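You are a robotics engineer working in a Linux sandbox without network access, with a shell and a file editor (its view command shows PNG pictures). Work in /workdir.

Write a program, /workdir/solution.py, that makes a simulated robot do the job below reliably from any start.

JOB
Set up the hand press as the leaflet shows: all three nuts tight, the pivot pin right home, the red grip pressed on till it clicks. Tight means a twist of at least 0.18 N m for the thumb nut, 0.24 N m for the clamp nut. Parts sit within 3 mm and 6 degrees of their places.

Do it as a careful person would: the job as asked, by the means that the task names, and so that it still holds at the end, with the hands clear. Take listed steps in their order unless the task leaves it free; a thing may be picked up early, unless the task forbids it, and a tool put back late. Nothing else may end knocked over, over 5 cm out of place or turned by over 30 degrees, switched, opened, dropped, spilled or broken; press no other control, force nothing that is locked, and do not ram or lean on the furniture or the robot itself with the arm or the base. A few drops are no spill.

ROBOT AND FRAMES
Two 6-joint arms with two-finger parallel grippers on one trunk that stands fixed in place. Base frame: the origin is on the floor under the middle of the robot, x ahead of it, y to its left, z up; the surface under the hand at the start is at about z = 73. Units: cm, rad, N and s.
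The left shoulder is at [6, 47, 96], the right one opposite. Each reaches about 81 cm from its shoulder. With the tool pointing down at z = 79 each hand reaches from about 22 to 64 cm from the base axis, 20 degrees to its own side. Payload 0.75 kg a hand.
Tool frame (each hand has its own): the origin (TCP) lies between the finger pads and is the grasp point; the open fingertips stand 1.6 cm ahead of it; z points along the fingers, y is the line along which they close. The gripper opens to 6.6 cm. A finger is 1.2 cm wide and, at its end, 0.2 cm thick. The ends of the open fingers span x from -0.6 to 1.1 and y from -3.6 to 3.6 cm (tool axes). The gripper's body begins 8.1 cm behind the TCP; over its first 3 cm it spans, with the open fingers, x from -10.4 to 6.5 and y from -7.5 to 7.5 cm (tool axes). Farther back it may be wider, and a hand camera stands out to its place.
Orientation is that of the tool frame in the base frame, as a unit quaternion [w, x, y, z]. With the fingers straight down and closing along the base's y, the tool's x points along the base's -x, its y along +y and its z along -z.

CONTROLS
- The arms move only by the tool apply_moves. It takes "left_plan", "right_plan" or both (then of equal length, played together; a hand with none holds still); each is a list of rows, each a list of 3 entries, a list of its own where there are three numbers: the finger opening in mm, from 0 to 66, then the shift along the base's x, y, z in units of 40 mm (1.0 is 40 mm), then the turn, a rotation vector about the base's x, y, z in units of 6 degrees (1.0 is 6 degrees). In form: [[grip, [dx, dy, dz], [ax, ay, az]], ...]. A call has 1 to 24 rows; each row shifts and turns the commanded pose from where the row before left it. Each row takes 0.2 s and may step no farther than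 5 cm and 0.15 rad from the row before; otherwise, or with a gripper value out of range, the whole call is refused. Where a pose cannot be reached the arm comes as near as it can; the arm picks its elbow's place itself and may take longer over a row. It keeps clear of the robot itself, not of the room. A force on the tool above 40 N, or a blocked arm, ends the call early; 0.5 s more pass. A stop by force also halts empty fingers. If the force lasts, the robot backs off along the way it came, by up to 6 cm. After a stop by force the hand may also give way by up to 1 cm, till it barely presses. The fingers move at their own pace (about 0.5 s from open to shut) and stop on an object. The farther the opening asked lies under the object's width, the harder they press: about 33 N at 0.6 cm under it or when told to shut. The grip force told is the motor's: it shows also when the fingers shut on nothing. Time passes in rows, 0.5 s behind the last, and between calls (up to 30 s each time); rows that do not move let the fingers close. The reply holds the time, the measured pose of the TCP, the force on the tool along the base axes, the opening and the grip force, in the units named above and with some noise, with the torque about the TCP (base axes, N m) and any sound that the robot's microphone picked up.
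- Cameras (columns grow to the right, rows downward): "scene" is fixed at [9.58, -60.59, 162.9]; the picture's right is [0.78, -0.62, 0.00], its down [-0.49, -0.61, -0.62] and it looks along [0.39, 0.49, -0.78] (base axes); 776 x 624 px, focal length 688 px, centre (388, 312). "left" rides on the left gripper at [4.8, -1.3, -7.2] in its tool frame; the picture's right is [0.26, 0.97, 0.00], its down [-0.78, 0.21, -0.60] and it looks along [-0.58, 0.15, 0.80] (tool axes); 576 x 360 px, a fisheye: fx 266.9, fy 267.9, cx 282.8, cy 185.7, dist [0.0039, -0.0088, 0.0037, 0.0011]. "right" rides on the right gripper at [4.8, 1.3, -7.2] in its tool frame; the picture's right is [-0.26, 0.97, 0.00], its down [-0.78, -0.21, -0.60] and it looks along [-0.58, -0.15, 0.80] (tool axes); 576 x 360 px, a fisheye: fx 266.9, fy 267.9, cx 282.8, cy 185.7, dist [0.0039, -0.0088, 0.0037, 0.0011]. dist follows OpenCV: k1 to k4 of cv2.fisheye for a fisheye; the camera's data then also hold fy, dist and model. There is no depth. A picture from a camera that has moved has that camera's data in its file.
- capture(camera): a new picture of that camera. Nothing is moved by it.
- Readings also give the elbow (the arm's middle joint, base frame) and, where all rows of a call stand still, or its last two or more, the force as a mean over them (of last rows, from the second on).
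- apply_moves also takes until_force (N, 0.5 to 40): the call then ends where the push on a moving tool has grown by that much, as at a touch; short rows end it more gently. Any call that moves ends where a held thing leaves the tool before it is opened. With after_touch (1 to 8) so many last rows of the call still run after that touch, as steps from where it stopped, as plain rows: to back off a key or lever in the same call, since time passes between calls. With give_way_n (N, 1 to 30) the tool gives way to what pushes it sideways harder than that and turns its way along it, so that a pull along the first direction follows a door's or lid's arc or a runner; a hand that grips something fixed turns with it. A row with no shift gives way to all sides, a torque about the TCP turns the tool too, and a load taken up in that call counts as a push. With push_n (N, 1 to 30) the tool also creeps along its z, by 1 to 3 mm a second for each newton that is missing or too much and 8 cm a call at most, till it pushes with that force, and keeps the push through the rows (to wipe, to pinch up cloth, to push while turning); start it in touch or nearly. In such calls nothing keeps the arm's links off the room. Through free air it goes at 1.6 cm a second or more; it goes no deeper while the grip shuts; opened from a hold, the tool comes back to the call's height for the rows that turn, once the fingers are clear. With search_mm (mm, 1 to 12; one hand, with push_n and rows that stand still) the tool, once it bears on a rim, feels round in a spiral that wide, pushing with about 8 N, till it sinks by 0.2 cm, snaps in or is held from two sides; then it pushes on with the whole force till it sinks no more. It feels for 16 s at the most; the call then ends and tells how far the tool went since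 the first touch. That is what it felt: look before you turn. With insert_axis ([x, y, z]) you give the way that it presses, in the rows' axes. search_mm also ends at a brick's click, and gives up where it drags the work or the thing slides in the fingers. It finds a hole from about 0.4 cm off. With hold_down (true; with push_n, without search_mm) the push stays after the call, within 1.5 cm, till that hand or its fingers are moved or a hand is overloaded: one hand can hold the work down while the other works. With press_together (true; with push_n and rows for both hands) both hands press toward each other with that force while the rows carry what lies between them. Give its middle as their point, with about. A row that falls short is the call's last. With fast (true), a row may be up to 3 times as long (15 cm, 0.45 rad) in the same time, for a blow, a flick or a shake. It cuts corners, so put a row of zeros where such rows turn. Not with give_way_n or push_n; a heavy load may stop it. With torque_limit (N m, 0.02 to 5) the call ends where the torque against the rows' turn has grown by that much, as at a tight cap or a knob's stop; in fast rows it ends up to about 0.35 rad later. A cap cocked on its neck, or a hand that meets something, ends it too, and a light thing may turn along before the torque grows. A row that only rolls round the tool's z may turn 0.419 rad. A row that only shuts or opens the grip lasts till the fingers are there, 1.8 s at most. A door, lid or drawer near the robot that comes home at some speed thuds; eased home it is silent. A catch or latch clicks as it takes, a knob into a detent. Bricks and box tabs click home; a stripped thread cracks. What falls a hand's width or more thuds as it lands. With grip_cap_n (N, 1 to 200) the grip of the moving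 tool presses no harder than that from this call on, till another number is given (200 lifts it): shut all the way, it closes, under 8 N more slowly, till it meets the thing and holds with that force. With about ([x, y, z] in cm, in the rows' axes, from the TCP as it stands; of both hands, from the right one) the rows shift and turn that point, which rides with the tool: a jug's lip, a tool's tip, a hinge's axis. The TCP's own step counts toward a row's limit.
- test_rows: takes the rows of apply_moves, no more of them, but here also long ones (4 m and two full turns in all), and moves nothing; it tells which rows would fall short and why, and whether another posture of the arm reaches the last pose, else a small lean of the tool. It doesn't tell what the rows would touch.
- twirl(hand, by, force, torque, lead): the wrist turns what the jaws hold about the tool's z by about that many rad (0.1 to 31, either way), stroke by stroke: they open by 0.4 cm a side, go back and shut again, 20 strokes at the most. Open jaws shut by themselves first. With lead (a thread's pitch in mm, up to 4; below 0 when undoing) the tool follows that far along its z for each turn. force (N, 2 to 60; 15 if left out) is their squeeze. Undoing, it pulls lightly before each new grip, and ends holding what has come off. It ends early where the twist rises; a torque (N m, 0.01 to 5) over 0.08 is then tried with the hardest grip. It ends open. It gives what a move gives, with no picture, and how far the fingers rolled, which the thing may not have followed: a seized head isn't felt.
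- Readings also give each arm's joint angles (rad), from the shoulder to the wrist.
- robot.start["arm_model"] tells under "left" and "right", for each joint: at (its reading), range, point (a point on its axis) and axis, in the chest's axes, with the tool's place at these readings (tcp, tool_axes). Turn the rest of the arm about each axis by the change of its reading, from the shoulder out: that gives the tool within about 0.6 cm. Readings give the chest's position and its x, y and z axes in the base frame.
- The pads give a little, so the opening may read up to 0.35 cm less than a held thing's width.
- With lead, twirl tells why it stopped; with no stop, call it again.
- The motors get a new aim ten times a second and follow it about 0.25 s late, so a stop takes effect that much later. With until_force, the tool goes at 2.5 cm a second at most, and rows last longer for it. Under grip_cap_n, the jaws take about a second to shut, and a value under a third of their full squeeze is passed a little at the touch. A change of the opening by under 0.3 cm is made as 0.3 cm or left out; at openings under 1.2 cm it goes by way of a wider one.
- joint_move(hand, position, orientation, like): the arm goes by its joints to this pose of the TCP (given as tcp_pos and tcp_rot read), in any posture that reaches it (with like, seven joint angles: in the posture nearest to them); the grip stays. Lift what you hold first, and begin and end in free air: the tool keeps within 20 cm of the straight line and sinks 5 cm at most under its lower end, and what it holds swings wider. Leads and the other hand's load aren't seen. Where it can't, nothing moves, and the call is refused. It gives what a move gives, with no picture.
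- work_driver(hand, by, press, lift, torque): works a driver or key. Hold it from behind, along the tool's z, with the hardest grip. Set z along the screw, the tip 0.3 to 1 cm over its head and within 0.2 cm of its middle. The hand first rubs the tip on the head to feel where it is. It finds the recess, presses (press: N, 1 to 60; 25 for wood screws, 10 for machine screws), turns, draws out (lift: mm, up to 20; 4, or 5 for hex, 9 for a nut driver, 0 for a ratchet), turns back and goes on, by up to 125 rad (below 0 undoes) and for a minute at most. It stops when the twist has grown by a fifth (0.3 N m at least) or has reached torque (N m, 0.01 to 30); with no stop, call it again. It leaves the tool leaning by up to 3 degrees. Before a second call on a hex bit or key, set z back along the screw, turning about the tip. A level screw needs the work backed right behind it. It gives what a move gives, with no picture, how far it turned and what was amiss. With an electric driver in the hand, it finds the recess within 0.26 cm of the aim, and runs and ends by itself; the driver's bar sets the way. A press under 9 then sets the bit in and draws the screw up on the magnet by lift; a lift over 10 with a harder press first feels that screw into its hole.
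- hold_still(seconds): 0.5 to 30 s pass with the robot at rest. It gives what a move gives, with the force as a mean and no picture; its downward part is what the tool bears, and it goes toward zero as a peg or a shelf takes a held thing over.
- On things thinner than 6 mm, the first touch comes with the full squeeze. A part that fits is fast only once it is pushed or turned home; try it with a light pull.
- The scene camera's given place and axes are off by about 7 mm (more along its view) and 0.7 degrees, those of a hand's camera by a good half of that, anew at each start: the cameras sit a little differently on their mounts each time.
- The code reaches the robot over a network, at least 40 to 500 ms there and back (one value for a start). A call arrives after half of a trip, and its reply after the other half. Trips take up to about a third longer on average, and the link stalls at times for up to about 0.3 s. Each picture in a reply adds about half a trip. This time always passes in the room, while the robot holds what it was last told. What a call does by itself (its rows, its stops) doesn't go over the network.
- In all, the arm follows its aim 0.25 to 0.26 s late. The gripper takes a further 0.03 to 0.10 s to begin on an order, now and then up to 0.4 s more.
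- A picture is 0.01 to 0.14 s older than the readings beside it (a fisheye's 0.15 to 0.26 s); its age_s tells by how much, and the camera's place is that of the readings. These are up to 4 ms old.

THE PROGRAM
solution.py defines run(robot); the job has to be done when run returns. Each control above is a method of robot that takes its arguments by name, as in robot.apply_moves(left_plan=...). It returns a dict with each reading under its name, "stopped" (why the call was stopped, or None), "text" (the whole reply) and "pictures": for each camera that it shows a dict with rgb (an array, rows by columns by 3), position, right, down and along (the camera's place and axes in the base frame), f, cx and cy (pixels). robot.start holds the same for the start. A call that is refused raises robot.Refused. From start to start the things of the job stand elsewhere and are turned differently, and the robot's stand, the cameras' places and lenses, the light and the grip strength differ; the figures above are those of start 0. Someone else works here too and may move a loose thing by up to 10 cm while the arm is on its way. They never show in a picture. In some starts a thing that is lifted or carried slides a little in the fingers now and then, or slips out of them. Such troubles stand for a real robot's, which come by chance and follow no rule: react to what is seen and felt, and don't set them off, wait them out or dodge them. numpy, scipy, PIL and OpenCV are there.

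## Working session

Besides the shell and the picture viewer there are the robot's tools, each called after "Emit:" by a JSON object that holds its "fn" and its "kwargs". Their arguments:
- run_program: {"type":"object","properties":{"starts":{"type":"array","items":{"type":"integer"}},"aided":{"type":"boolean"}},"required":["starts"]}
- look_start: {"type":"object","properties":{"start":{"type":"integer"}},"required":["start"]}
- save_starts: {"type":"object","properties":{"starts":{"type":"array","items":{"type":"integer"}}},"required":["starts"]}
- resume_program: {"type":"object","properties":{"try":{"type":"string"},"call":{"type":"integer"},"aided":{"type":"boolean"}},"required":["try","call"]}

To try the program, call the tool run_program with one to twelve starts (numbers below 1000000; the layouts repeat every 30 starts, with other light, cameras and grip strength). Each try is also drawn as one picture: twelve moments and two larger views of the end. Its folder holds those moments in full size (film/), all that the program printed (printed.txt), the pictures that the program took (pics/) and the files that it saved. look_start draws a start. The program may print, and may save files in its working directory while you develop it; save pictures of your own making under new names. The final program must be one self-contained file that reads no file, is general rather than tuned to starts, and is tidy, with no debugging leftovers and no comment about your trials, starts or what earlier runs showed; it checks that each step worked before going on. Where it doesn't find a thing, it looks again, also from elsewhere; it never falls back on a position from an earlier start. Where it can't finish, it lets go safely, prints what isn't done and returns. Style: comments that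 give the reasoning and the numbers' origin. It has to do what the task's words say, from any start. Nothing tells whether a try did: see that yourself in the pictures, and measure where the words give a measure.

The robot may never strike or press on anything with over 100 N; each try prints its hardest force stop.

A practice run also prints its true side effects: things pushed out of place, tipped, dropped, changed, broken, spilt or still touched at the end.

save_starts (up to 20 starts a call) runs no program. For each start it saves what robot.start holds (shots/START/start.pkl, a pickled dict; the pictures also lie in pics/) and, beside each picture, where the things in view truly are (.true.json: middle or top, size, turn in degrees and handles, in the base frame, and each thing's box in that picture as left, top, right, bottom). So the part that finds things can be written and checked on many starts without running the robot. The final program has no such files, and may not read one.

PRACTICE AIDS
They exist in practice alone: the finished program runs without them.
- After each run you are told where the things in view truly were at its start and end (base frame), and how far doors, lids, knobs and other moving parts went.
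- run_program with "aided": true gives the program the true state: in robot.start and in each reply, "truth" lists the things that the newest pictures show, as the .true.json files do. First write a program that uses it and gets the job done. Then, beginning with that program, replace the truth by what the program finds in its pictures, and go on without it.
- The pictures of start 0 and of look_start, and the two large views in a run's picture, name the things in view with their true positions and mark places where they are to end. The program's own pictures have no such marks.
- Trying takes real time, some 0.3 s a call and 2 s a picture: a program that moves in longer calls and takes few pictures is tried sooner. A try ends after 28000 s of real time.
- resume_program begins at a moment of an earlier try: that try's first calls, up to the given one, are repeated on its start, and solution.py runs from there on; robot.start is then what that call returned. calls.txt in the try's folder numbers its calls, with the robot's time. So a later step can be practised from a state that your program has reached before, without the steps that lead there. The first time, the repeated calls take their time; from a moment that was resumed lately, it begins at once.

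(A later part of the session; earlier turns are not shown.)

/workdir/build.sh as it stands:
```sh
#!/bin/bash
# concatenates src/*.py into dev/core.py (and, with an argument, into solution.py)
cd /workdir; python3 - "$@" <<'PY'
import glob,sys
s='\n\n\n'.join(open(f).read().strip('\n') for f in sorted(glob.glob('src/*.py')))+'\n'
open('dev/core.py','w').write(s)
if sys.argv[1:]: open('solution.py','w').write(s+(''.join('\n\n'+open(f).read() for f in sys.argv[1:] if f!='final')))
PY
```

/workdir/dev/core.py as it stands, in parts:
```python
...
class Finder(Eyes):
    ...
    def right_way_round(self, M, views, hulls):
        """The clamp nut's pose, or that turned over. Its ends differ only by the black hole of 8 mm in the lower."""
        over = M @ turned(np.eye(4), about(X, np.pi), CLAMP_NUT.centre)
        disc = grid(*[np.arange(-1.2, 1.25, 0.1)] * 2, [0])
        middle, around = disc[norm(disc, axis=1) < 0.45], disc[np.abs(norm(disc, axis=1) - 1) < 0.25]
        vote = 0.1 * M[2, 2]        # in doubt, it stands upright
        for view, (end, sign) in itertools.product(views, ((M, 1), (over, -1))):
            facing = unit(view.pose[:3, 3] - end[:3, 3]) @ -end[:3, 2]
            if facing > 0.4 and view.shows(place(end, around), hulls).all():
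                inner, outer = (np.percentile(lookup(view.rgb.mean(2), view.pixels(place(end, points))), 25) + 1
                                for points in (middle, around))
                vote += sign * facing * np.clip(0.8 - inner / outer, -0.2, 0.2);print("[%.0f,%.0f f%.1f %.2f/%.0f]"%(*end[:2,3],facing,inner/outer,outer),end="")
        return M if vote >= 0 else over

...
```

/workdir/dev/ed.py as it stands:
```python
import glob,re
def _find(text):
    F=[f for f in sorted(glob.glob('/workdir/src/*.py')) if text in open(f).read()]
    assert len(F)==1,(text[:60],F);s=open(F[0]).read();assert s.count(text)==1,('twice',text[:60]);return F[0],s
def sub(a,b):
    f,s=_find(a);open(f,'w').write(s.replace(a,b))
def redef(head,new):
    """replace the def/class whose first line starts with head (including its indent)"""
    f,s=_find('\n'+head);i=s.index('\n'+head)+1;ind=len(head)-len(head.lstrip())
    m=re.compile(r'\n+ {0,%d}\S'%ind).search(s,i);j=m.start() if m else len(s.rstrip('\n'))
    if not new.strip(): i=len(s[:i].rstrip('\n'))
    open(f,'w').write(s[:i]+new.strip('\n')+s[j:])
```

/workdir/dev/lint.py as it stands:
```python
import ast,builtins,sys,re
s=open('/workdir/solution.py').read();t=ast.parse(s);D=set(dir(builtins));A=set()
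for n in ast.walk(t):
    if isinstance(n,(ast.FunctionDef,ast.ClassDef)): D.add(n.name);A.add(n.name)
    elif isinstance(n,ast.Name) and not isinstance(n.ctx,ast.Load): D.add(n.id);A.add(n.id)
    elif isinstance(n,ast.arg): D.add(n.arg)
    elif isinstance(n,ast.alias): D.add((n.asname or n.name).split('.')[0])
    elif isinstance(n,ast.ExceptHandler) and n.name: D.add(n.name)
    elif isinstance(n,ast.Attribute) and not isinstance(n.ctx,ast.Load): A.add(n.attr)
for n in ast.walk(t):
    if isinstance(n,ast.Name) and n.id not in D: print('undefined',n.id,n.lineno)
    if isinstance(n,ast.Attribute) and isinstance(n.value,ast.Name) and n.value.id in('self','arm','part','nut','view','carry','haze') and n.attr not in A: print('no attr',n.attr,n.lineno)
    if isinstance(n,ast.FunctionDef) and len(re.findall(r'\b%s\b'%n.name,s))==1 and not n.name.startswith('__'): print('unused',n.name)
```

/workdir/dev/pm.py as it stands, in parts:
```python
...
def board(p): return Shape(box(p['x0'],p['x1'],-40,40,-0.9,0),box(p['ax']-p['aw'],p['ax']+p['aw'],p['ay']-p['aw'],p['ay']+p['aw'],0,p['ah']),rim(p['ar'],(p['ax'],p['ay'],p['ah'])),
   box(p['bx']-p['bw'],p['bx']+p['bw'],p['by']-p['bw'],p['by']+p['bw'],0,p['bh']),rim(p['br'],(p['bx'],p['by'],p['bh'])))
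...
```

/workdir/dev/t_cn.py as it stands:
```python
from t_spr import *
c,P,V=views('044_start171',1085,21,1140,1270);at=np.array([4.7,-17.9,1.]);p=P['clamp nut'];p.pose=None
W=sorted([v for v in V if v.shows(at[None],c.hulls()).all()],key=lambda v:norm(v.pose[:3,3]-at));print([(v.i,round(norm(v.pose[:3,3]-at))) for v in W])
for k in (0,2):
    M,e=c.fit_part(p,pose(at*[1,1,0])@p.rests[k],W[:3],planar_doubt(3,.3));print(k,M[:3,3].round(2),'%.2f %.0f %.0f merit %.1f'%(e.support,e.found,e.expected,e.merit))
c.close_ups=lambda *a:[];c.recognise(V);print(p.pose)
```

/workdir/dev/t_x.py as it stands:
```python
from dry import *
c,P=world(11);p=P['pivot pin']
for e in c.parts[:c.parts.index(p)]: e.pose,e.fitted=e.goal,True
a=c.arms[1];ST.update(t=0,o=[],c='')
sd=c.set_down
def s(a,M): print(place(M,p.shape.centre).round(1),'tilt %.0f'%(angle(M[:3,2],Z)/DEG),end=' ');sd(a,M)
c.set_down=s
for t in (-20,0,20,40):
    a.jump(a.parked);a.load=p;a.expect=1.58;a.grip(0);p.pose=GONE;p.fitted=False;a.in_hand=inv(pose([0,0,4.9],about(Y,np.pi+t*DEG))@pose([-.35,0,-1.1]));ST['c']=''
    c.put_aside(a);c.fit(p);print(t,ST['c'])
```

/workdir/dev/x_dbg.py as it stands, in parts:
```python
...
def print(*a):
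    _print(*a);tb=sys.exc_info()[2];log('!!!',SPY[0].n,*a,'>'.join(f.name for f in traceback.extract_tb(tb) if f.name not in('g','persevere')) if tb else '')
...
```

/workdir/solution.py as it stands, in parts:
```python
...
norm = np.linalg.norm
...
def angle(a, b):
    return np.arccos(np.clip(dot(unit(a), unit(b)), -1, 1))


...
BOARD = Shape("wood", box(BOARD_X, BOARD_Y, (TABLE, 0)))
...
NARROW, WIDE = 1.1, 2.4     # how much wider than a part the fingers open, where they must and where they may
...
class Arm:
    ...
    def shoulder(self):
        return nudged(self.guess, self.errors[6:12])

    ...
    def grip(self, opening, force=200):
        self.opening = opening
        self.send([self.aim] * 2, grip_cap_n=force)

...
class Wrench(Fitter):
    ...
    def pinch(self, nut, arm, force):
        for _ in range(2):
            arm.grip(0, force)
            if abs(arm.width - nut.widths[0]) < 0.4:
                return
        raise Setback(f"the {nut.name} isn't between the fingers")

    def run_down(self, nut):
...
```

View /workdir/tmp/a.jpg

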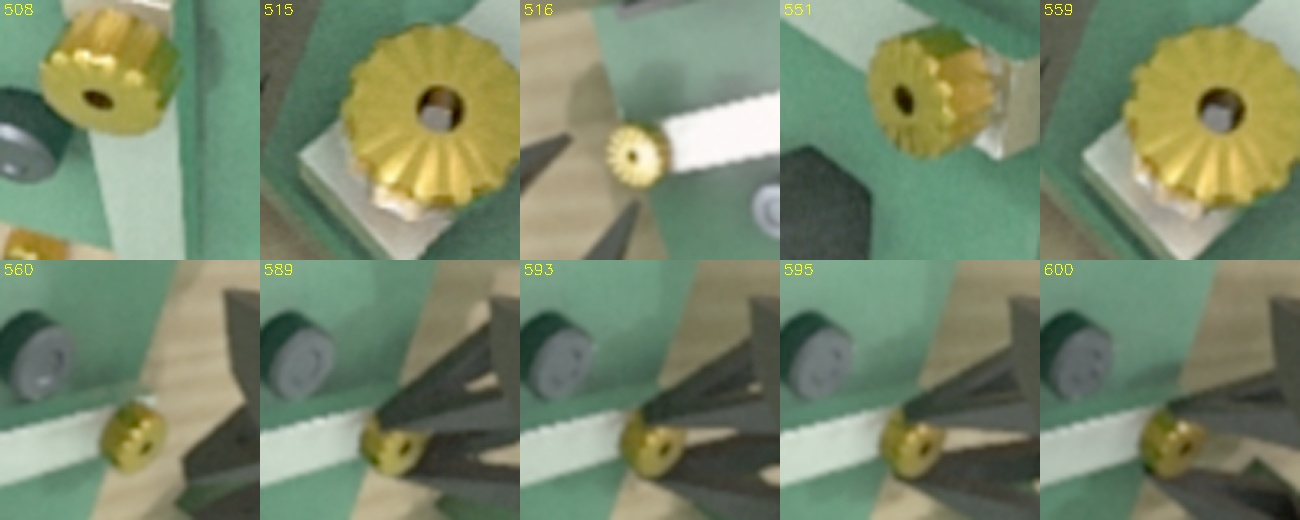

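```bash
cd /workdir; cat > tmp/e1.py <<'E'
from ed import *
sub('np.clip(0.8 - inner / outer, -0.2, 0.2)','np.clip(0.7 - inner / outer, -0.3, 0.3)')
sub('''            if abs(arm.width - nut.widths[0]) < 0.4:
                return
''','''            if abs(arm.width - nut.widths[0]) < 0.4:
                return
            arm.grip(nut.widths[0] + NARROW + 0.3)
''')
E
PYTHONPATH=dev python3 tmp/e1.py; ./dbg && ./py lint.py | tail -n +5; ./build.sh final; awk 'length>120' solution.py
for r in 045 046 047 048; do for d in runs/${r}_*; do echo -n "${d#runs/} $(date -r $d/solution.py +%H:%M) $(ls -tr $d/pics | head -1 | xargs -I{} date -r $d/pics/{} +%H:%M) $(date -r $d/film.png +%H:%M) $(wc -l < $d/calls.txt)| "; done; echo; done
```

```text
undefined choose 2580
        spots = spots[np.argsort(norm(spots - arm.shoulder[:3, 3] * Y / 3 - BOARD.centre, axis=1))[:40]]    # it may roll
045_start120 00:58 00:00 00:00 287| 045_start153 00:58 00:00 00:00 454| 045_start161 00:58 00:00 00:00 221| 045_start178 00:58 00:00 00:00 319| 
046_start157 01:23 00:00 00:00 308| 046_start161 01:23 00:00 00:00 347| 046_start178 01:23 00:00 00:00 470| 
047_start184 01:52 00:00 00:00 1739| 047_start190 01:52 00:00 00:00 1643| 047_start194 01:53 00:00 00:00 1749| 047_start197 01:53 00:00 00:00 199| 047_start199 01:53 00:00 00:00 1678| 047_start200 01:53 00:00 00:00 1747| 047_start201 01:52 00:00 00:00 1635| 047_start203 01:52 00:00 00:00 1523| 047_start206 01:53 00:00 00:00 2262| 047_start207 01:52 00:00 00:00 1886| 047_start208 01:53 00:00 00:00 1700| 047_start209 01:52 00:00 00:00 1834| 
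048_start210 03:52 00:00 00:00 1768| 048_start211 03:52 00:00 00:00 1702| 048_start212 03:51 00:00 00:00 1696| 048_start213 03:52 00:00 00:00 2086| 048_start215 03:52 00:00 00:00 3371| 048_start216 03:52 00:00 00:00 2397| 048_start217 03:51 00:00 00:00 1629| 048_start218 03:52 00:00 00:00 1996| 048_start219 03:51 00:00 00:00 1914| 048_start221 03:51 00:00 00:00 1869| 048_start222 03:52 00:00 00:00 2272| 048_start223 03:52 00:00 00:00 1920| 
```

```bash
cd /workdir; cat > tmp/e1.py <<'E'
from ed import *
sub('''        spots = spots[np.argsort(norm(spots - arm.shoulder[:3, 3] * Y / 3 - BOARD.centre, axis=1))[:40]]    # it may roll
''','''        # It may roll, so it goes to the middle of this arm's half of the board.
        spots = spots[np.argsort(norm(spots - arm.shoulder[:3, 3] * Y / 3 - BOARD.centre, axis=1))[:40]]
''')
E
PYTHONPATH=dev python3 tmp/e1.py; ./build.sh final; ./py t_x.py & ./py t_cn.py | tail -4; wait; cp solution.py bak/solution_run049.py; cp -r src bak/src_run049; tail -4 solution.py; md5sum solution.py
```

```text
[-12.  -22.    1.1] tilt 71 -20 R
[  0.  -26.    1.4] tilt 63 0 R
[ -8.  -32.    1.1] tilt 84 20 R
[  8.  -16.    0.6] tilt 84 40 R
[[  0.99   0.11  -0.13   4.7 ]
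 [  0.11  -0.99  -0.01 -17.99]
 [ -0.13  -0.01  -0.99   2.33]
 [  0.     0.     0.     1.  ]]

def run(robot):
    job = Job(robot)
    job.work(list(job.steps()))
e452af57b10f0e5e817afcf1c1da6a6a  solution.py
```

Emit:
{"fn": "run_program", "kwargs": {"starts": [224,225,226,227,228,232,234,235,245,251]}}

```text
start 224: the program ran to its end; ended at 3239 s after 1733 calls; force stops 0; side effects: none; picture: runs/049_start224/film.png
truly, at the start (base frame, cm): lower die middle [35.0, 13.8, 75.1], turned -46.0 degrees; guide fence middle [36.6, -1.3, 74.5], turned -76.0 degrees; square spacer middle [57.6, 18.8, 76.6], turned 7.0 degrees; press head middle [54.4, 32.9, 78.2], turned -132.0 degrees; thick washer middle [34.5, 18.5, 74.9], turned -90.0 degrees; return spring middle [62.2, -32.7, 75.0], turned 30.0 degrees; press ram middle [51.1, -32.2, 78.5], turned -57.0 degrees; press lever middle [53.3, -21.8, 77.6], turned -85.0 degrees; pivot pin middle [34.5, -26.1, 75.5], turned -44.0 degrees; thumb nut middle [50.5, 19.8, 74.5], turned 72.0 degrees; thumb nut middle [46.9, -12.6, 74.5], turned 152.0 degrees; clamp nut middle [42.5, 35.6, 74.9], turned 155.0 degrees; lever grip middle [48.5, -17.3, 77.1], turned 62.0 degrees; press work board middle [45.5, 2.5, 75.4], turned -90.0 degrees; press base middle [50.5, 2.5, 82.5], turned -90.0 degrees
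truly, at the end (base frame, cm): lower die middle [45.7, 2.7, 76.0], turned 3.0 degrees; guide fence middle [49.3, 2.6, 76.5], turned -91.0 degrees; square spacer middle [56.2, 2.6, 78.6], turned 0.0 degrees; press head middle [50.9, 2.9, 85.7], turned -93.0 degrees; thick washer middle [56.3, 2.7, 90.0], turned 72.0 degrees; return spring middle [45.8, 3.3, 85.3], turned 41.0 degrees; press ram middle [45.8, 3.2, 83.0], turned -70.0 degrees; press lever middle [47.3, 3.1, 91.3], turned -94.0 degrees; pivot pin middle [50.4, 2.5, 88.5], turned 4.0 degrees; thumb nut middle [49.3, -2.3, 77.7], turned 63.0 degrees; thumb nut middle [49.3, 7.7, 77.7], turned 162.0 degrees; clamp nut middle [56.2, 2.6, 91.2], turned 45.0 degrees; lever grip middle [43.9, 3.4, 94.3], turned 55.0 degrees
Setback: the right thumb nut isn't between the fingers.
The press is set up.

start 225: the program ran to its end; ended at 3207 s after 1744 calls; force stops 0; side effects: none; picture: runs/049_start225/film.png
truly, at the start (base frame, cm): lower die middle [37.2, -31.9, 75.1], turned 88.0 degrees; guide fence middle [29.8, -4.9, 74.5], turned -53.0 degrees; square spacer middle [56.9, 22.1, 76.6], turned 138.0 degrees; press head middle [46.0, 25.0, 78.2], turned 167.0 degrees; thick washer middle [29.5, 18.5, 74.9], turned -90.0 degrees; return spring middle [59.2, 1.0, 74.0], turned 90.0 degrees; press ram middle [59.0, -15.2, 77.6], turned -106.0 degrees; press lever middle [48.3, -21.8, 77.6], turned -85.0 degrees; pivot pin middle [29.5, -26.1, 75.5], turned -38.0 degrees; thumb nut middle [33.6, 7.2, 74.5], turned -66.0 degrees; thumb nut middle [43.7, -16.5, 74.5], turned 32.0 degrees; clamp nut middle [27.5, 29.7, 74.9], turned 125.0 degrees; lever grip middle [33.8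, -20.4, 77.1], turned -133.0 degrees; press base middle [45.5, 2.5, 82.5], turned -90.0 degrees; press work board middle [40.5, 2.5, 75.4], turned -90.0 degrees; leaflet middle [73.5, -23.8, 86.3], turned -86.0 degrees
truly, at the end (base frame, cm): lower die middle [41.6, 3.6, 76.0], turned -102.0 degrees; guide fence middle [45.2, 3.3, 76.5], turned -93.0 degrees; square spacer middle [52.0, 2.9, 78.6], turned 86.0 degrees; press head middle [46.8, 3.3, 85.7], turned -94.0 degrees; thick washer middle [52.1, 2.8, 90.0], turned -129.0 degrees; return spring middle [41.7, 3.7, 85.3], turned -50.0 degrees; press ram middle [41.7, 3.7, 83.0], turned -100.0 degrees; press lever middle [43.1, 3.6, 91.3], turned -96.0 degrees; pivot pin middle [46.3, 2.8, 88.5], turned 3.0 degrees; thumb nut middle [45.5, 8.3, 77.7], turned -122.0 degrees; thumb nut middle [44.8, -1.7, 77.7], turned 106.0 degrees; clamp nut middle [52.1, 2.9, 91.2], turned -137.0 degrees; lever grip middle [39.7, 4.0, 94.3], turned -86.0 degrees; leaflet middle [73.5, -23.8, 86.3], turned -86.0 degrees
Setback: the spring isn't between the fingers.
Setback: the spring isn't where it was left.
Setback: the spring sits askew in the fingers.
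The press is set up.

start 226: the program ran to its end; ended at 3366 s after 2202 calls; force stops 0; side effects: none; picture: runs/049_start226/film.png
truly, at the start (base frame, cm): lower die middle [49.8, -33.5, 75.1], turned -152.0 degrees; guide fence middle [35.5, -15.1, 74.5], turned 36.0 degrees; square spacer middle [69.7, 13.0, 76.1], turned -148.0 degrees; press head middle [56.4, 29.2, 78.2], turned -37.0 degrees; thick washer middle [39.5, 13.5, 74.9], turned -90.0 degrees; return spring middle [67.0, -41.2, 75.0], turned -38.0 degrees; press ram middle [56.1, -15.1, 78.5], turned 83.0 degrees; press lever middle [58.3, -26.8, 77.6], turned -85.0 degrees; pivot pin middle [39.5, -31.1, 75.5], turned -37.0 degrees; thumb nut middle [43.4, 3.3, 74.5], turned -69.0 degrees; thumb nut middle [44.2, -6.8, 74.5], turned 7.0 degrees; clamp nut middle [38.1, 27.6, 74.9], turned 11.0 degrees; lever grip middle [45.3, -26.9, 77.1], turned -147.0 degrees; press work board middle [50.5, -2.5, 75.4], turned -90.0 degrees; press base middle [55.5, -2.5, 82.5], turned -90.0 degrees; leaflet middle [83.4, -26.9, 86.3], turned -82.0 degrees
truly, at the end (base frame, cm): lower die middle [50.7, -2.4, 76.0], turned 165.0 degrees; guide fence middle [54.4, -2.6, 76.5], turned 88.0 degrees; square spacer middle [61.3, -2.7, 78.6], turned 179.0 degrees; press head middle [55.9, -2.5, 85.7], turned -92.0 degrees; return spring middle [50.8, -2.3, 85.3], turned -1.0 degrees; press ram middle [50.8, -2.3, 83.0], turned 91.0 degrees; press lever middle [52.3, -2.3, 91.3], turned -93.0 degrees; pivot pin middle [55.5, -3.0, 88.5], turned -3.0 degrees; thumb nut middle [54.3, -7.5, 77.7], turned -104.0 degrees; thumb nut middle [54.4, 2.5, 77.7], turned -43.0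 degrees; clamp nut middle [61.3, -2.7, 91.2], turned -126.0 degrees; lever grip middle [48.9, -2.1, 94.3], turned -169.0 degrees
Setback: the spacer sits askew in the fingers.
The press is set up.

start 227: the program ran to its end; ended at 2877 s after 1599 calls; force stops 0; side effects: none; picture: runs/049_start227/film.png
truly, at the start (base frame, cm): lower die middle [31.8, -0.9, 75.1], turned 154.0 degrees; guide fence middle [30.9, 9.7, 74.5], turned 51.0 degrees; square spacer middle [56.9, 13.8, 76.6], turned 43.0 degrees; press head middle [57.1, 30.6, 78.2], turned -71.0 degrees; thick washer middle [34.5, 18.5, 74.9], turned -90.0 degrees; return spring middle [59.7, -33.7, 75.0], turned -18.0 degrees; press ram middle [51.1, -30.1, 78.5], turned -171.0 degrees; press lever middle [53.3, -21.8, 77.6], turned -85.0 degrees; pivot pin middle [34.5, -26.1, 75.5], turned -43.0 degrees; thumb nut middle [49.0, 17.8, 74.5], turned 173.0 degrees; thumb nut middle [37.7, -13.2, 74.5], turned 159.0 degrees; clamp nut middle [29.7, 27.0, 74.9], turned 141.0 degrees; lever grip middle [40.3, -20.7, 77.1], turned 108.0 degrees; press work board middle [45.5, 2.5, 75.4], turned -90.0 degrees; press base middle [50.5, 2.5, 82.5], turned -90.0 degrees
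truly, at the end (base frame, cm): lower die middle [45.6, 2.5, 76.0], turned -168.0 degrees; guide fence middle [49.1, 2.5, 76.5], turned 90.0 degrees; square spacer middle [56.0, 2.4, 78.6], turned -1.0 degrees; press head middle [50.7, 2.7, 85.7], turned -94.0 degrees; thick washer middle [56.0, 2.4, 90.0], turned -155.0 degrees; return spring middle [45.6, 3.0, 85.3], turned -71.0 degrees; press ram middle [45.6, 3.0, 83.0], turned 177.0 degrees; press lever middle [47.1, 2.9, 91.3], turned -94.0 degrees; pivot pin middle [50.3, 2.3, 88.5], turned 7.0 degrees; thumb nut middle [49.1, -2.5, 77.7], turned 113.0 degrees; thumb nut middle [49.2, 7.5, 77.7], turned -20.0 degrees; clamp nut middle [56.0, 2.4, 91.2], turned 14.0 degrees; lever grip middle [43.7, 3.2, 94.3], turned 91.0 degrees
Setback: the spacer slipped out.
The press is set up.

start 228: the program ran to its end; ended at 3245 s after 1913 calls; force stops 0; side effects: none; picture: runs/049_start228/film.png
truly, at the start (base frame, cm): lower die middle [33.3, -7.5, 75.1], turned -113.0 degrees; guide fence middle [35.9, 5.2, 74.5], turned 109.0 degrees; square spacer middle [60.5, 23.8, 76.6], turned 4.0 degrees; press head middle [50.2, 26.9, 78.2], turned -94.0 degrees; thick washer middle [34.5, 18.5, 74.9], turned -90.0 degrees; return spring middle [62.2, -12.6, 75.0], turned -126.0 degrees; press ram middle [66.7, -36.0, 75.1], turned -105.0 degrees; press lever middle [53.3, -21.8, 77.6], turned -85.0 degrees; pivot pin middle [34.5, -26.1, 75.5], turned -38.0 degrees; thumb nut middle [45.6, 19.2, 74.5], turned 2.0 degrees; thumb nut middle [41.2, -13.8, 74.5], turned -54.0 degrees; clamp nut middle [29.7, 37.4, 74.9], turned 142.0 degrees; lever grip middle [38.5, -23.7, 77.1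], turned -73.0 degrees; press work board middle [45.5, 2.5, 75.4], turned -90.0 degrees; press base middle [50.5, 2.5, 82.5], turned -90.0 degrees
truly, at the end (base frame, cm): lower die middle [45.5, 2.5, 76.0], turned -76.0 degrees; guide fence middle [49.1, 2.5, 76.5], turned 90.0 degrees; square spacer middle [55.9, 2.5, 78.6], turned 0.0 degrees; press head middle [50.7, 2.6, 85.7], turned -91.0 degrees; thick washer middle [56.0, 2.6, 90.0], turned -90.0 degrees; return spring middle [45.6, 2.6, 85.3], turned -100.0 degrees; press ram middle [45.5, 2.7, 83.0], turned -156.0 degrees; press lever middle [47.1, 2.7, 91.3], turned -91.0 degrees; pivot pin middle [50.2, 2.2, 88.5], turned -8.0 degrees; thumb nut middle [49.1, 7.6, 77.7], turned -40.0 degrees; thumb nut middle [49.1, -2.4, 77.7], turned -63.0 degrees; clamp nut middle [56.0, 2.6, 91.2], turned -102.0 degrees; lever grip middle [43.6, 2.8, 94.3], turned -22.0 degrees
Setback: the left thumb nut slipped out.
Setback: the ram is no longer where it was.
Setback: the ram slipped out.
Setback: the pivot pin isn't right home.
The press is set up.

start 232: the program ran to its end; ended at 3531 s after 2179 calls; force stops 0; side effects: none; picture: runs/049_start232/film.png
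truly, at the start (base frame, cm): lower die middle [31.7, 5.6, 74.3], turned 90.0 degrees; guide fence middle [36.6, -11.3, 74.5], turned 53.0 degrees; square spacer middle [58.2, 9.9, 76.6], turned -78.0 degrees; press head middle [61.6, 22.7, 78.2], turned -54.0 degrees; thick washer middle [39.5, 13.5, 74.9], turned -90.0 degrees; return spring middle [59.7, -39.3, 75.0], turned 170.0 degrees; press ram middle [67.0, -26.0, 78.5], turned -72.0 degrees; press lever middle [58.3, -26.8, 77.6], turned -85.0 degrees; pivot pin middle [39.5, -31.1, 75.5], turned -39.0 degrees; thumb nut middle [50.0, 14.4, 74.5], turned 143.0 degrees; thumb nut middle [45.0, -15.4, 74.5], turned 113.0 degrees; clamp nut middle [38.7, 28.0, 74.9], turned 44.0 degrees; lever grip middle [50.8, -21.6, 77.1], turned 87.0 degrees; press work board middle [50.5, -2.5, 75.4], turned -90.0 degrees; press base middle [55.5, -2.5, 82.5], turned -90.0 degrees
truly, at the end (base frame, cm): lower die middle [51.1, -2.5, 76.0], turned 168.0 degrees; guide fence middle [54.6, -2.6, 76.5], turned 88.0 degrees; square spacer middle [61.6, -2.8, 78.6], turned 178.0 degrees; press head middle [56.3, -2.6, 85.7], turned -93.0 degrees; thick washer middle [61.6, -2.9, 90.0], turned -94.0 degrees; return spring middle [51.1, -2.3, 85.3], turned 134.0 degrees; press ram middle [51.2, -2.3, 83.0], turned -61.0 degrees; press lever middle [52.7, -2.3, 91.3], turned -94.0 degrees; pivot pin middle [55.8, -3.0, 88.5], turned 7.0 degrees; thumb nut middle [54.8, 2.4, 77.7], turned 55.0 degrees; thumb nut middle [54.5, -7.6, 77.7], turned 68.0 degrees; clamp nut middle [61.6, -2.8, 91.2], turned -98.0 degrees; lever grip middle [49.2, -2.1, 94.3], turned 79.0 degrees
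The press is set up.

start 234: the program ran to its end; ended at 2910 s after 1697 calls; force stops 0; side effects: none; picture: runs/049_start234/film.png
truly, at the start (base frame, cm): lower die middle [43.0, -29.7, 75.1], turned 59.0 degrees; guide fence middle [31.6, 3.9, 74.5], turned 135.0 degrees; square spacer middle [68.1, 11.7, 74.6], turned -173.0 degrees; press head middle [52.2, 29.9, 78.2], turned 85.0 degrees; thick washer middle [34.5, 18.5, 74.9], turned -90.0 degrees; return spring middle [55.7, -26.1, 75.0], turned 111.0 degrees; press ram middle [61.0, -26.5, 78.5], turned 97.0 degrees; press lever middle [53.3, -21.8, 77.6], turned -85.0 degrees; pivot pin middle [34.5, -26.1, 75.5], turned -41.0 degrees; thumb nut middle [44.1, 20.8, 74.5], turned -103.0 degrees; thumb nut middle [46.9, -11.4, 74.5], turned 86.0 degrees; clamp nut middle [38.3, 27.3, 74.9], turned -76.0 degrees; lever grip middle [42.9, -18.0, 77.1], turned -13.0 degrees; press work board middle [45.5, 2.5, 75.4], turned -90.0 degrees; press base middle [50.5, 2.5, 82.5], turned -90.0 degrees; leaflet middle [77.6, -21.0, 86.3], turned -97.0 degrees
truly, at the end (base frame, cm): lower die middle [45.6, 2.4, 76.0], turned -134.0 degrees; guide fence middle [49.1, 2.3, 76.5], turned 89.0 degrees; square spacer middle [56.0, 2.4, 78.6], turned 0.0 degrees; press head middle [50.7, 2.4, 85.7], turned -91.0 degrees; thick washer middle [56.1, 2.3, 90.0], turned 25.0 degrees; return spring middle [45.6, 2.5, 85.3], turned -160.0 degrees; press ram middle [45.6, 2.5, 83.0], turned 120.0 degrees; press lever middle [47.1, 2.5, 91.3], turned -92.0 degrees; pivot pin middle [50.3, 2.0, 88.5], turned 1.0 degrees; thumb nut middle [49.1, -2.6, 77.7], turned -144.0 degrees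; thumb nut middle [49.1, 7.4, 77.7], turned 91.0 degrees; clamp nut middle [56.0, 2.4, 91.2], turned 30.0 degrees; lever grip middle [43.7, 2.6, 94.3], turned 44.0 degrees
The press is set up.

start 235: the program ran to its end; ended at 3498 s after 1932 calls; force stops 0; side effects: none; picture: runs/049_start235/film.png
truly, at the start (base frame, cm): lower die middle [28.1, -25.2, 74.2], turned 75.0 degrees; guide fence middle [31.2, 5.5, 74.5], turned -53.0 degrees; square spacer middle [65.3, 21.1, 75.7], turned 68.0 degrees; press head middle [56.7, 26.7, 78.2], turned 12.0 degrees; thick washer middle [34.5, 18.5, 74.9], turned -90.0 degrees; press ram middle [53.8, -17.1, 78.5], turned -97.0 degrees; press lever middle [53.3, -21.8, 77.6], turned -85.0 degrees; pivot pin middle [34.5, -26.1, 75.5], turned -42.0 degrees; thumb nut middle [50.4, 17.6, 74.5], turned 99.0 degrees; thumb nut middle [44.7, -9.9, 74.5], turned -87.0 degrees; clamp nut middle [39.7, 20.4, 74.9], turned -37.0 degrees; lever grip middle [41.3, -21.8, 77.1], turned -80.0 degrees; press work board middle [45.5, 2.5, 75.4], turned -90.0 degrees; press base middle [50.5, 2.5, 82.5], turned -90.0 degrees
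truly, at the end (base frame, cm): lower die middle [45.5, 1.3, 76.0], turned -127.0 degrees; guide fence middle [49.0, 1.1, 76.5], turned -93.0 degrees; square spacer middle [55.9, 0.9, 78.6], turned -2.0 degrees; press head middle [50.6, 1.4, 85.7], turned -95.0 degrees; thick washer middle [55.9, 1.0, 90.0], turned 40.0 degrees; return spring middle [45.5, 2.0, 85.3], turned -179.0 degrees; press ram middle [45.5, 1.9, 83.0], turned -91.0 degrees; press lever middle [47.0, 1.8, 91.3], turned -96.0 degrees; pivot pin middle [50.2, 1.0, 88.5], turned 13.0 degrees; thumb nut middle [48.9, -3.8, 77.7], turned 70.0 degrees; thumb nut middle [49.2, 6.2, 77.7], turned -126.0 degrees; clamp nut middle [55.9, 1.0, 91.2], turned -17.0 degrees; lever grip middle [43.6, 2.2, 94.3], turned -13.0 degrees; leaflet middle [74.4, -26.2, 86.3], turned -87.0 degrees
Setback: the left thumb nut isn't between the fingers.
Setback: the spring is no longer where it was.
The press is set up.

start 245: the program ran to its end; ended at 3558 s after 1853 calls; force stops 0; side effects: none; picture: runs/049_start245/film.png
truly, at the start (base frame, cm): lower die middle [26.8, -6.7, 74.3], turned 90.0 degrees; guide fence middle [33.6, 7.7, 74.5], turned 131.0 degrees; square spacer middle [66.6, 12.9, 74.6], turned -61.0 degrees; press head middle [56.7, 33.3, 78.2], turned 109.0 degrees; thick washer middle [34.5, 18.5, 74.9], turned -90.0 degrees; return spring middle [58.8, -7.6, 75.0], turned -73.0 degrees; press ram middle [52.1, -12.7, 78.5], turned 25.0 degrees; press lever middle [53.3, -21.8, 77.6], turned -85.0 degrees; pivot pin middle [34.5, -26.1, 75.5], turned -39.0 degrees; thumb nut middle [50.4, 12.6, 74.5], turned -17.0 degrees; thumb nut middle [42.3, -9.2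, 74.5], turned 103.0 degrees; clamp nut middle [27.9, 17.6, 74.6], turned -134.0 degrees; lever grip middle [39.5, -15.5, 77.1], turned 67.0 degrees; press work board middle [45.5, 2.5, 75.4], turned -90.0 degrees; press base middle [50.5, 2.5, 82.5], turned -90.0 degrees
truly, at the end (base frame, cm): lower die middle [45.8, 2.6, 76.0], turned -126.0 degrees; guide fence middle [49.3, 2.6, 76.5], turned 89.0 degrees; square spacer middle [56.3, 2.4, 78.6], turned -2.0 degrees; press head middle [50.9, 2.5, 85.7], turned -92.0 degrees; thick washer middle [56.3, 2.3, 90.0], turned 25.0 degrees; return spring middle [45.8, 2.7, 85.3], turned -87.0 degrees; press ram middle [45.8, 2.7, 83.0], turned 93.0 degrees; press lever middle [47.3, 2.7, 91.3], turned -93.0 degrees; pivot pin middle [50.5, 2.0, 88.5], turned 1.0 degrees; thumb nut middle [49.3, -2.5, 77.7], turned 6.0 degrees; thumb nut middle [49.4, 7.5, 77.7], turned 67.0 degrees; clamp nut middle [56.2, 2.4, 91.2], turned -56.0 degrees; lever grip middle [43.9, 2.8, 94.3], turned 39.0 degrees; leaflet middle [75.2, -27.3, 86.3], turned -94.0 degrees
The press is set up.

start 251: the program ran to its end; ended at 2969 s after 1666 calls; force stops 0; side effects: none; picture: runs/049_start251/film.png
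truly, at the start (base frame, cm): lower die middle [37.7, -34.4, 75.1], turned -15.0 degrees; guide fence middle [35.5, 9.7, 74.5], turned 55.0 degrees; square spacer middle [59.0, 16.3, 76.6], turned 33.0 degrees; press head middle [57.9, 28.3, 78.2], turned -151.0 degrees; thick washer middle [34.5, 18.5, 74.9], turned -90.0 degrees; return spring middle [65.2, -14.2, 74.0], turned -83.0 degrees; press ram middle [57.6, -34.3, 78.5], turned -118.0 degrees; press lever middle [53.3, -21.8, 77.6], turned -85.0 degrees; pivot pin middle [34.5, -26.1, 75.5], turned -44.0 degrees; thumb nut middle [40.8, 19.0, 74.5], turned 121.0 degrees; thumb nut middle [46.0, -10.4, 74.5], turned 166.0 degrees; clamp nut middle [29.8, 31.8, 74.9], turned -109.0 degrees; lever grip middle [47.8, -17.3, 77.1], turned -87.0 degrees; press base middle [50.5, 2.5, 82.5], turned -90.0 degrees; press work board middle [45.5, 2.5, 75.4], turned -90.0 degrees
truly, at the end (base frame, cm): lower die middle [45.6, 2.7, 76.0], turned 165.0 degrees; guide fence middle [49.2, 2.5, 76.5], turned 90.0 degrees; square spacer middle [56.0, 2.5, 78.6], turned -1.0 degrees; press head middle [50.7, 2.7, 85.7], turned -91.0 degrees; thick washer middle [56.1, 2.6, 90.0], turned 26.0 degrees; return spring middle [45.6, 2.9, 85.3], turned 72.0 degrees; press ram middle [45.6, 2.8, 83.0], turned -58.0 degrees; press lever middle [47.1, 2.9, 91.3], turned -93.0 degrees; pivot pin middle [50.2, 2.2, 88.5], turned 4.0 degrees; thumb nut middle [49.1, 7.6, 77.7], turned 63.0 degrees; thumb nut middle [49.1, -2.4, 77.7], turned -171.0 degrees; clamp nut middle [56.0, 2.6, 91.2], turned 0.0 degrees; lever grip middle [43.7, 3.0, 94.3], turned -51.0 degrees
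The press is set up.
```

```bash
cd /workdir; md5sum solution.py runs/049_start224/solution.py; python3 - <<'E'
import numpy as np,glob,cv2
# die fence spacer head spring ram lever pin nutR nutL clamp grip | head yaw
D={224:([45.7,2.7,49.3,2.6,56.2,2.6,50.9,2.9,45.8,3.3,45.8,3.2,47.3,3.1,50.4,2.5,49.3,-2.3,49.3,7.7,56.2,2.6,43.9,3.4],-93),
225:([41.6,3.6,45.2,3.3,52,2.9,46.8,3.3,41.7,3.7,41.7,3.7,43.1,3.6,46.3,2.8,44.8,-1.7,45.5,8.3,52.1,2.9,39.7,4.0],-94),
226:([50.7,-2.4,54.4,-2.6,61.3,-2.7,55.9,-2.5,50.8,-2.3,50.8,-2.3,52.3,-2.3,55.5,-3,54.3,-7.5,54.4,2.5,61.3,-2.7,48.9,-2.1],-92),
227:([45.6,2.5,49.1,2.5,56,2.4,50.7,2.7,45.6,3,45.6,3,47.1,2.9,50.3,2.3,49.1,-2.5,49.2,7.5,56,2.4,43.7,3.2],-94),
228:([45.5,2.5,49.1,2.5,55.9,2.5,50.7,2.6,45.6,2.6,45.5,2.7,47.1,2.7,50.2,2.2,49.1,-2.4,49.1,7.6,56,2.6,43.6,2.8],-91),
232:([51.1,-2.5,54.6,-2.6,61.6,-2.8,56.3,-2.6,51.1,-2.3,51.2,-2.3,52.7,-2.3,55.8,-3,54.5,-7.6,54.8,2.4,61.6,-2.8,49.2,-2.1],-93),
234:([45.6,2.4,49.1,2.3,56,2.4,50.7,2.4,45.6,2.5,45.6,2.5,47.1,2.5,50.3,2,49.1,-2.6,49.1,7.4,56,2.4,43.7,2.6],-91),
235:([45.5,1.3,49,1.1,55.9,.9,50.6,1.4,45.5,2,45.5,1.9,47,1.8,50.2,1,48.9,-3.8,49.2,6.2,55.9,1,43.6,2.2],-95),
245:([45.8,2.6,49.3,2.6,56.3,2.4,50.9,2.5,45.8,2.7,45.8,2.7,47.3,2.7,50.5,2,49.3,-2.5,49.4,7.5,56.2,2.4,43.9,2.8],-92),
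251:([45.6,2.7,49.2,2.5,56,2.5,50.7,2.7,45.6,2.9,45.6,2.8,47.1,2.9,50.2,2.2,49.1,-2.4,49.1,7.6,56,2.6,43.7,3],-91)}
N='die fence spacer head spring ram lever pin nR nL clamp grip'.split()
G=np.array([-5,-1.4,5.5,.15,-5,-5,-3.5,-.3-.45j,-1.4-5j,-1.4+5j,5.5,-6.9])
def fit(P,k):
    a,b=G[k]-G[k].mean(),P[k]-P[k].mean();r=(a.conj()*b).sum();r/=abs(r);return (P-P[k].mean())/r+G[k].mean()-G,np.degrees(np.angle(r))
for s,(v,h) in D.items():
    P=np.array(v[::2])+1j*np.array(v[1::2]);e,y=fit(P,[0,8,9,10]);eh=(P-P[3])/np.exp(1j*np.radians(h+90))+G[3]-G
    print(s,'head turn %.1f'%(h+90-y),'mm vs base:',{n:round(10*abs(x),1) for n,x in zip(N,e.tolist()) if n in('fence','spacer','head','ram','grip')},'max mm vs head %.1f'%(10*abs(eh[[4,5,6,7,11]]).max()))
fs=sorted(glob.glob('runs/049_start226/pics/*t.png'),key=lambda f:int(f.split('/')[-1].split('_')[0]))
J=[cv2.imread(f) for f in fs[-4:]];cv2.imwrite('tmp/b.jpg',np.vstack([np.hstack(J[:2]),np.hstack(J[2:])]))
E
```

```text
e452af57b10f0e5e817afcf1c1da6a6a  solution.py
e452af57b10f0e5e817afcf1c1da6a6a  runs/049_start224/solution.py
224 head turn -2.7 mm vs base: {'fence': 0.8, 'spacer': 0.4, 'head': 2.3, 'ram': 5.1, 'grip': 7.0} max mm vs head 1.4
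225 head turn -0.2 mm vs base: {'fence': 0.4, 'spacer': 0.7, 'head': 1.1, 'ram': 1.7, 'grip': 3.0} max mm vs head 2.2
226 head turn -0.9 mm vs base: {'fence': 1.0, 'spacer': 0.7, 'head': 0.4, 'ram': 1.5, 'grip': 3.0} max mm vs head 1.6
227 head turn -3.4 mm vs base: {'fence': 0.5, 'spacer': 0.5, 'head': 2.3, 'ram': 4.8, 'grip': 6.6} max mm vs head 0.8
228 head turn -1.2 mm vs base: {'fence': 0.7, 'spacer': 1.4, 'head': 0.5, 'ram': 1.4, 'grip': 2.5} max mm vs head 1.0
232 head turn -1.3 mm vs base: {'fence': 0.8, 'spacer': 0.3, 'head': 0.9, 'ram': 2.3, 'grip': 3.4} max mm vs head 1.4
234 head turn -1.0 mm vs base: {'fence': 1.0, 'spacer': 0.3, 'head': 0.2, 'ram': 1.2, 'grip': 2.1} max mm vs head 0.9
235 head turn -3.3 mm vs base: {'fence': 1.1, 'spacer': 1.1, 'head': 2.5, 'ram': 6.0, 'grip': 8.4} max mm vs head 1.9
245 head turn -1.2 mm vs base: {'fence': 1.0, 'spacer': 0.5, 'head': 0.1, 'ram': 1.4, 'grip': 2.1} max mm vs head 0.9
251 head turn -0.8 mm vs base: {'fence': 1.5, 'spacer': 1.0, 'head': 0.8, 'ram': 1.7, 'grip': 3.6} max mm vs head 1.8
```

View /workdir/tmp/b.jpg

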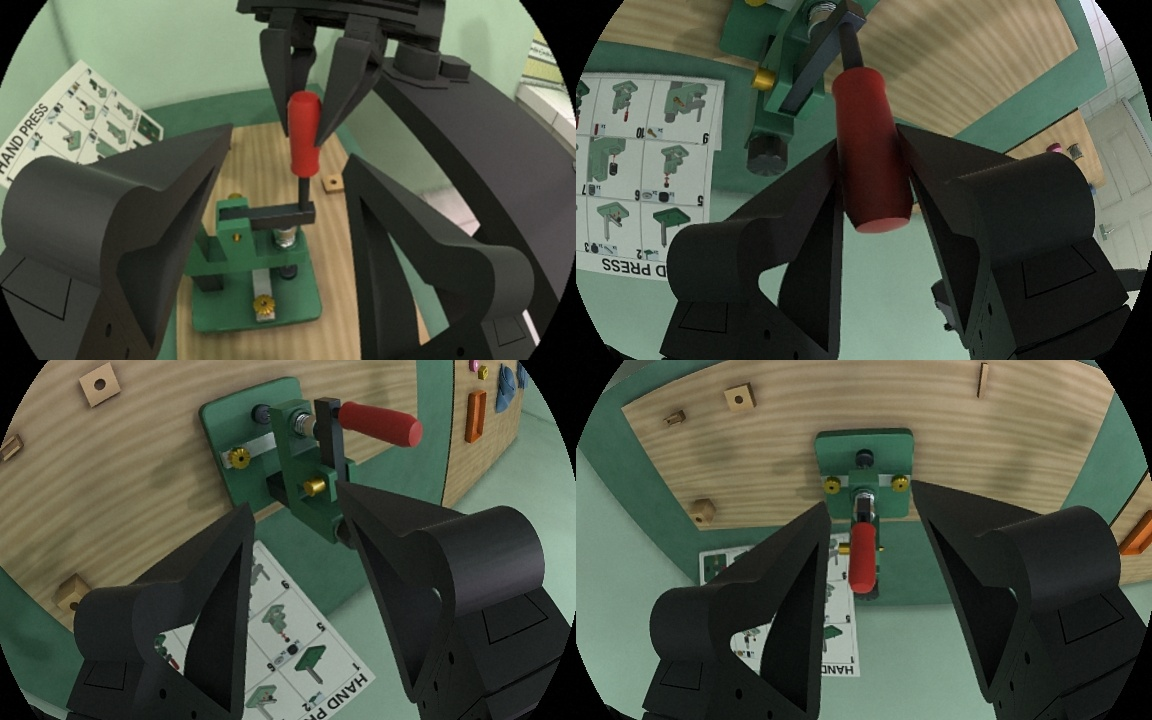

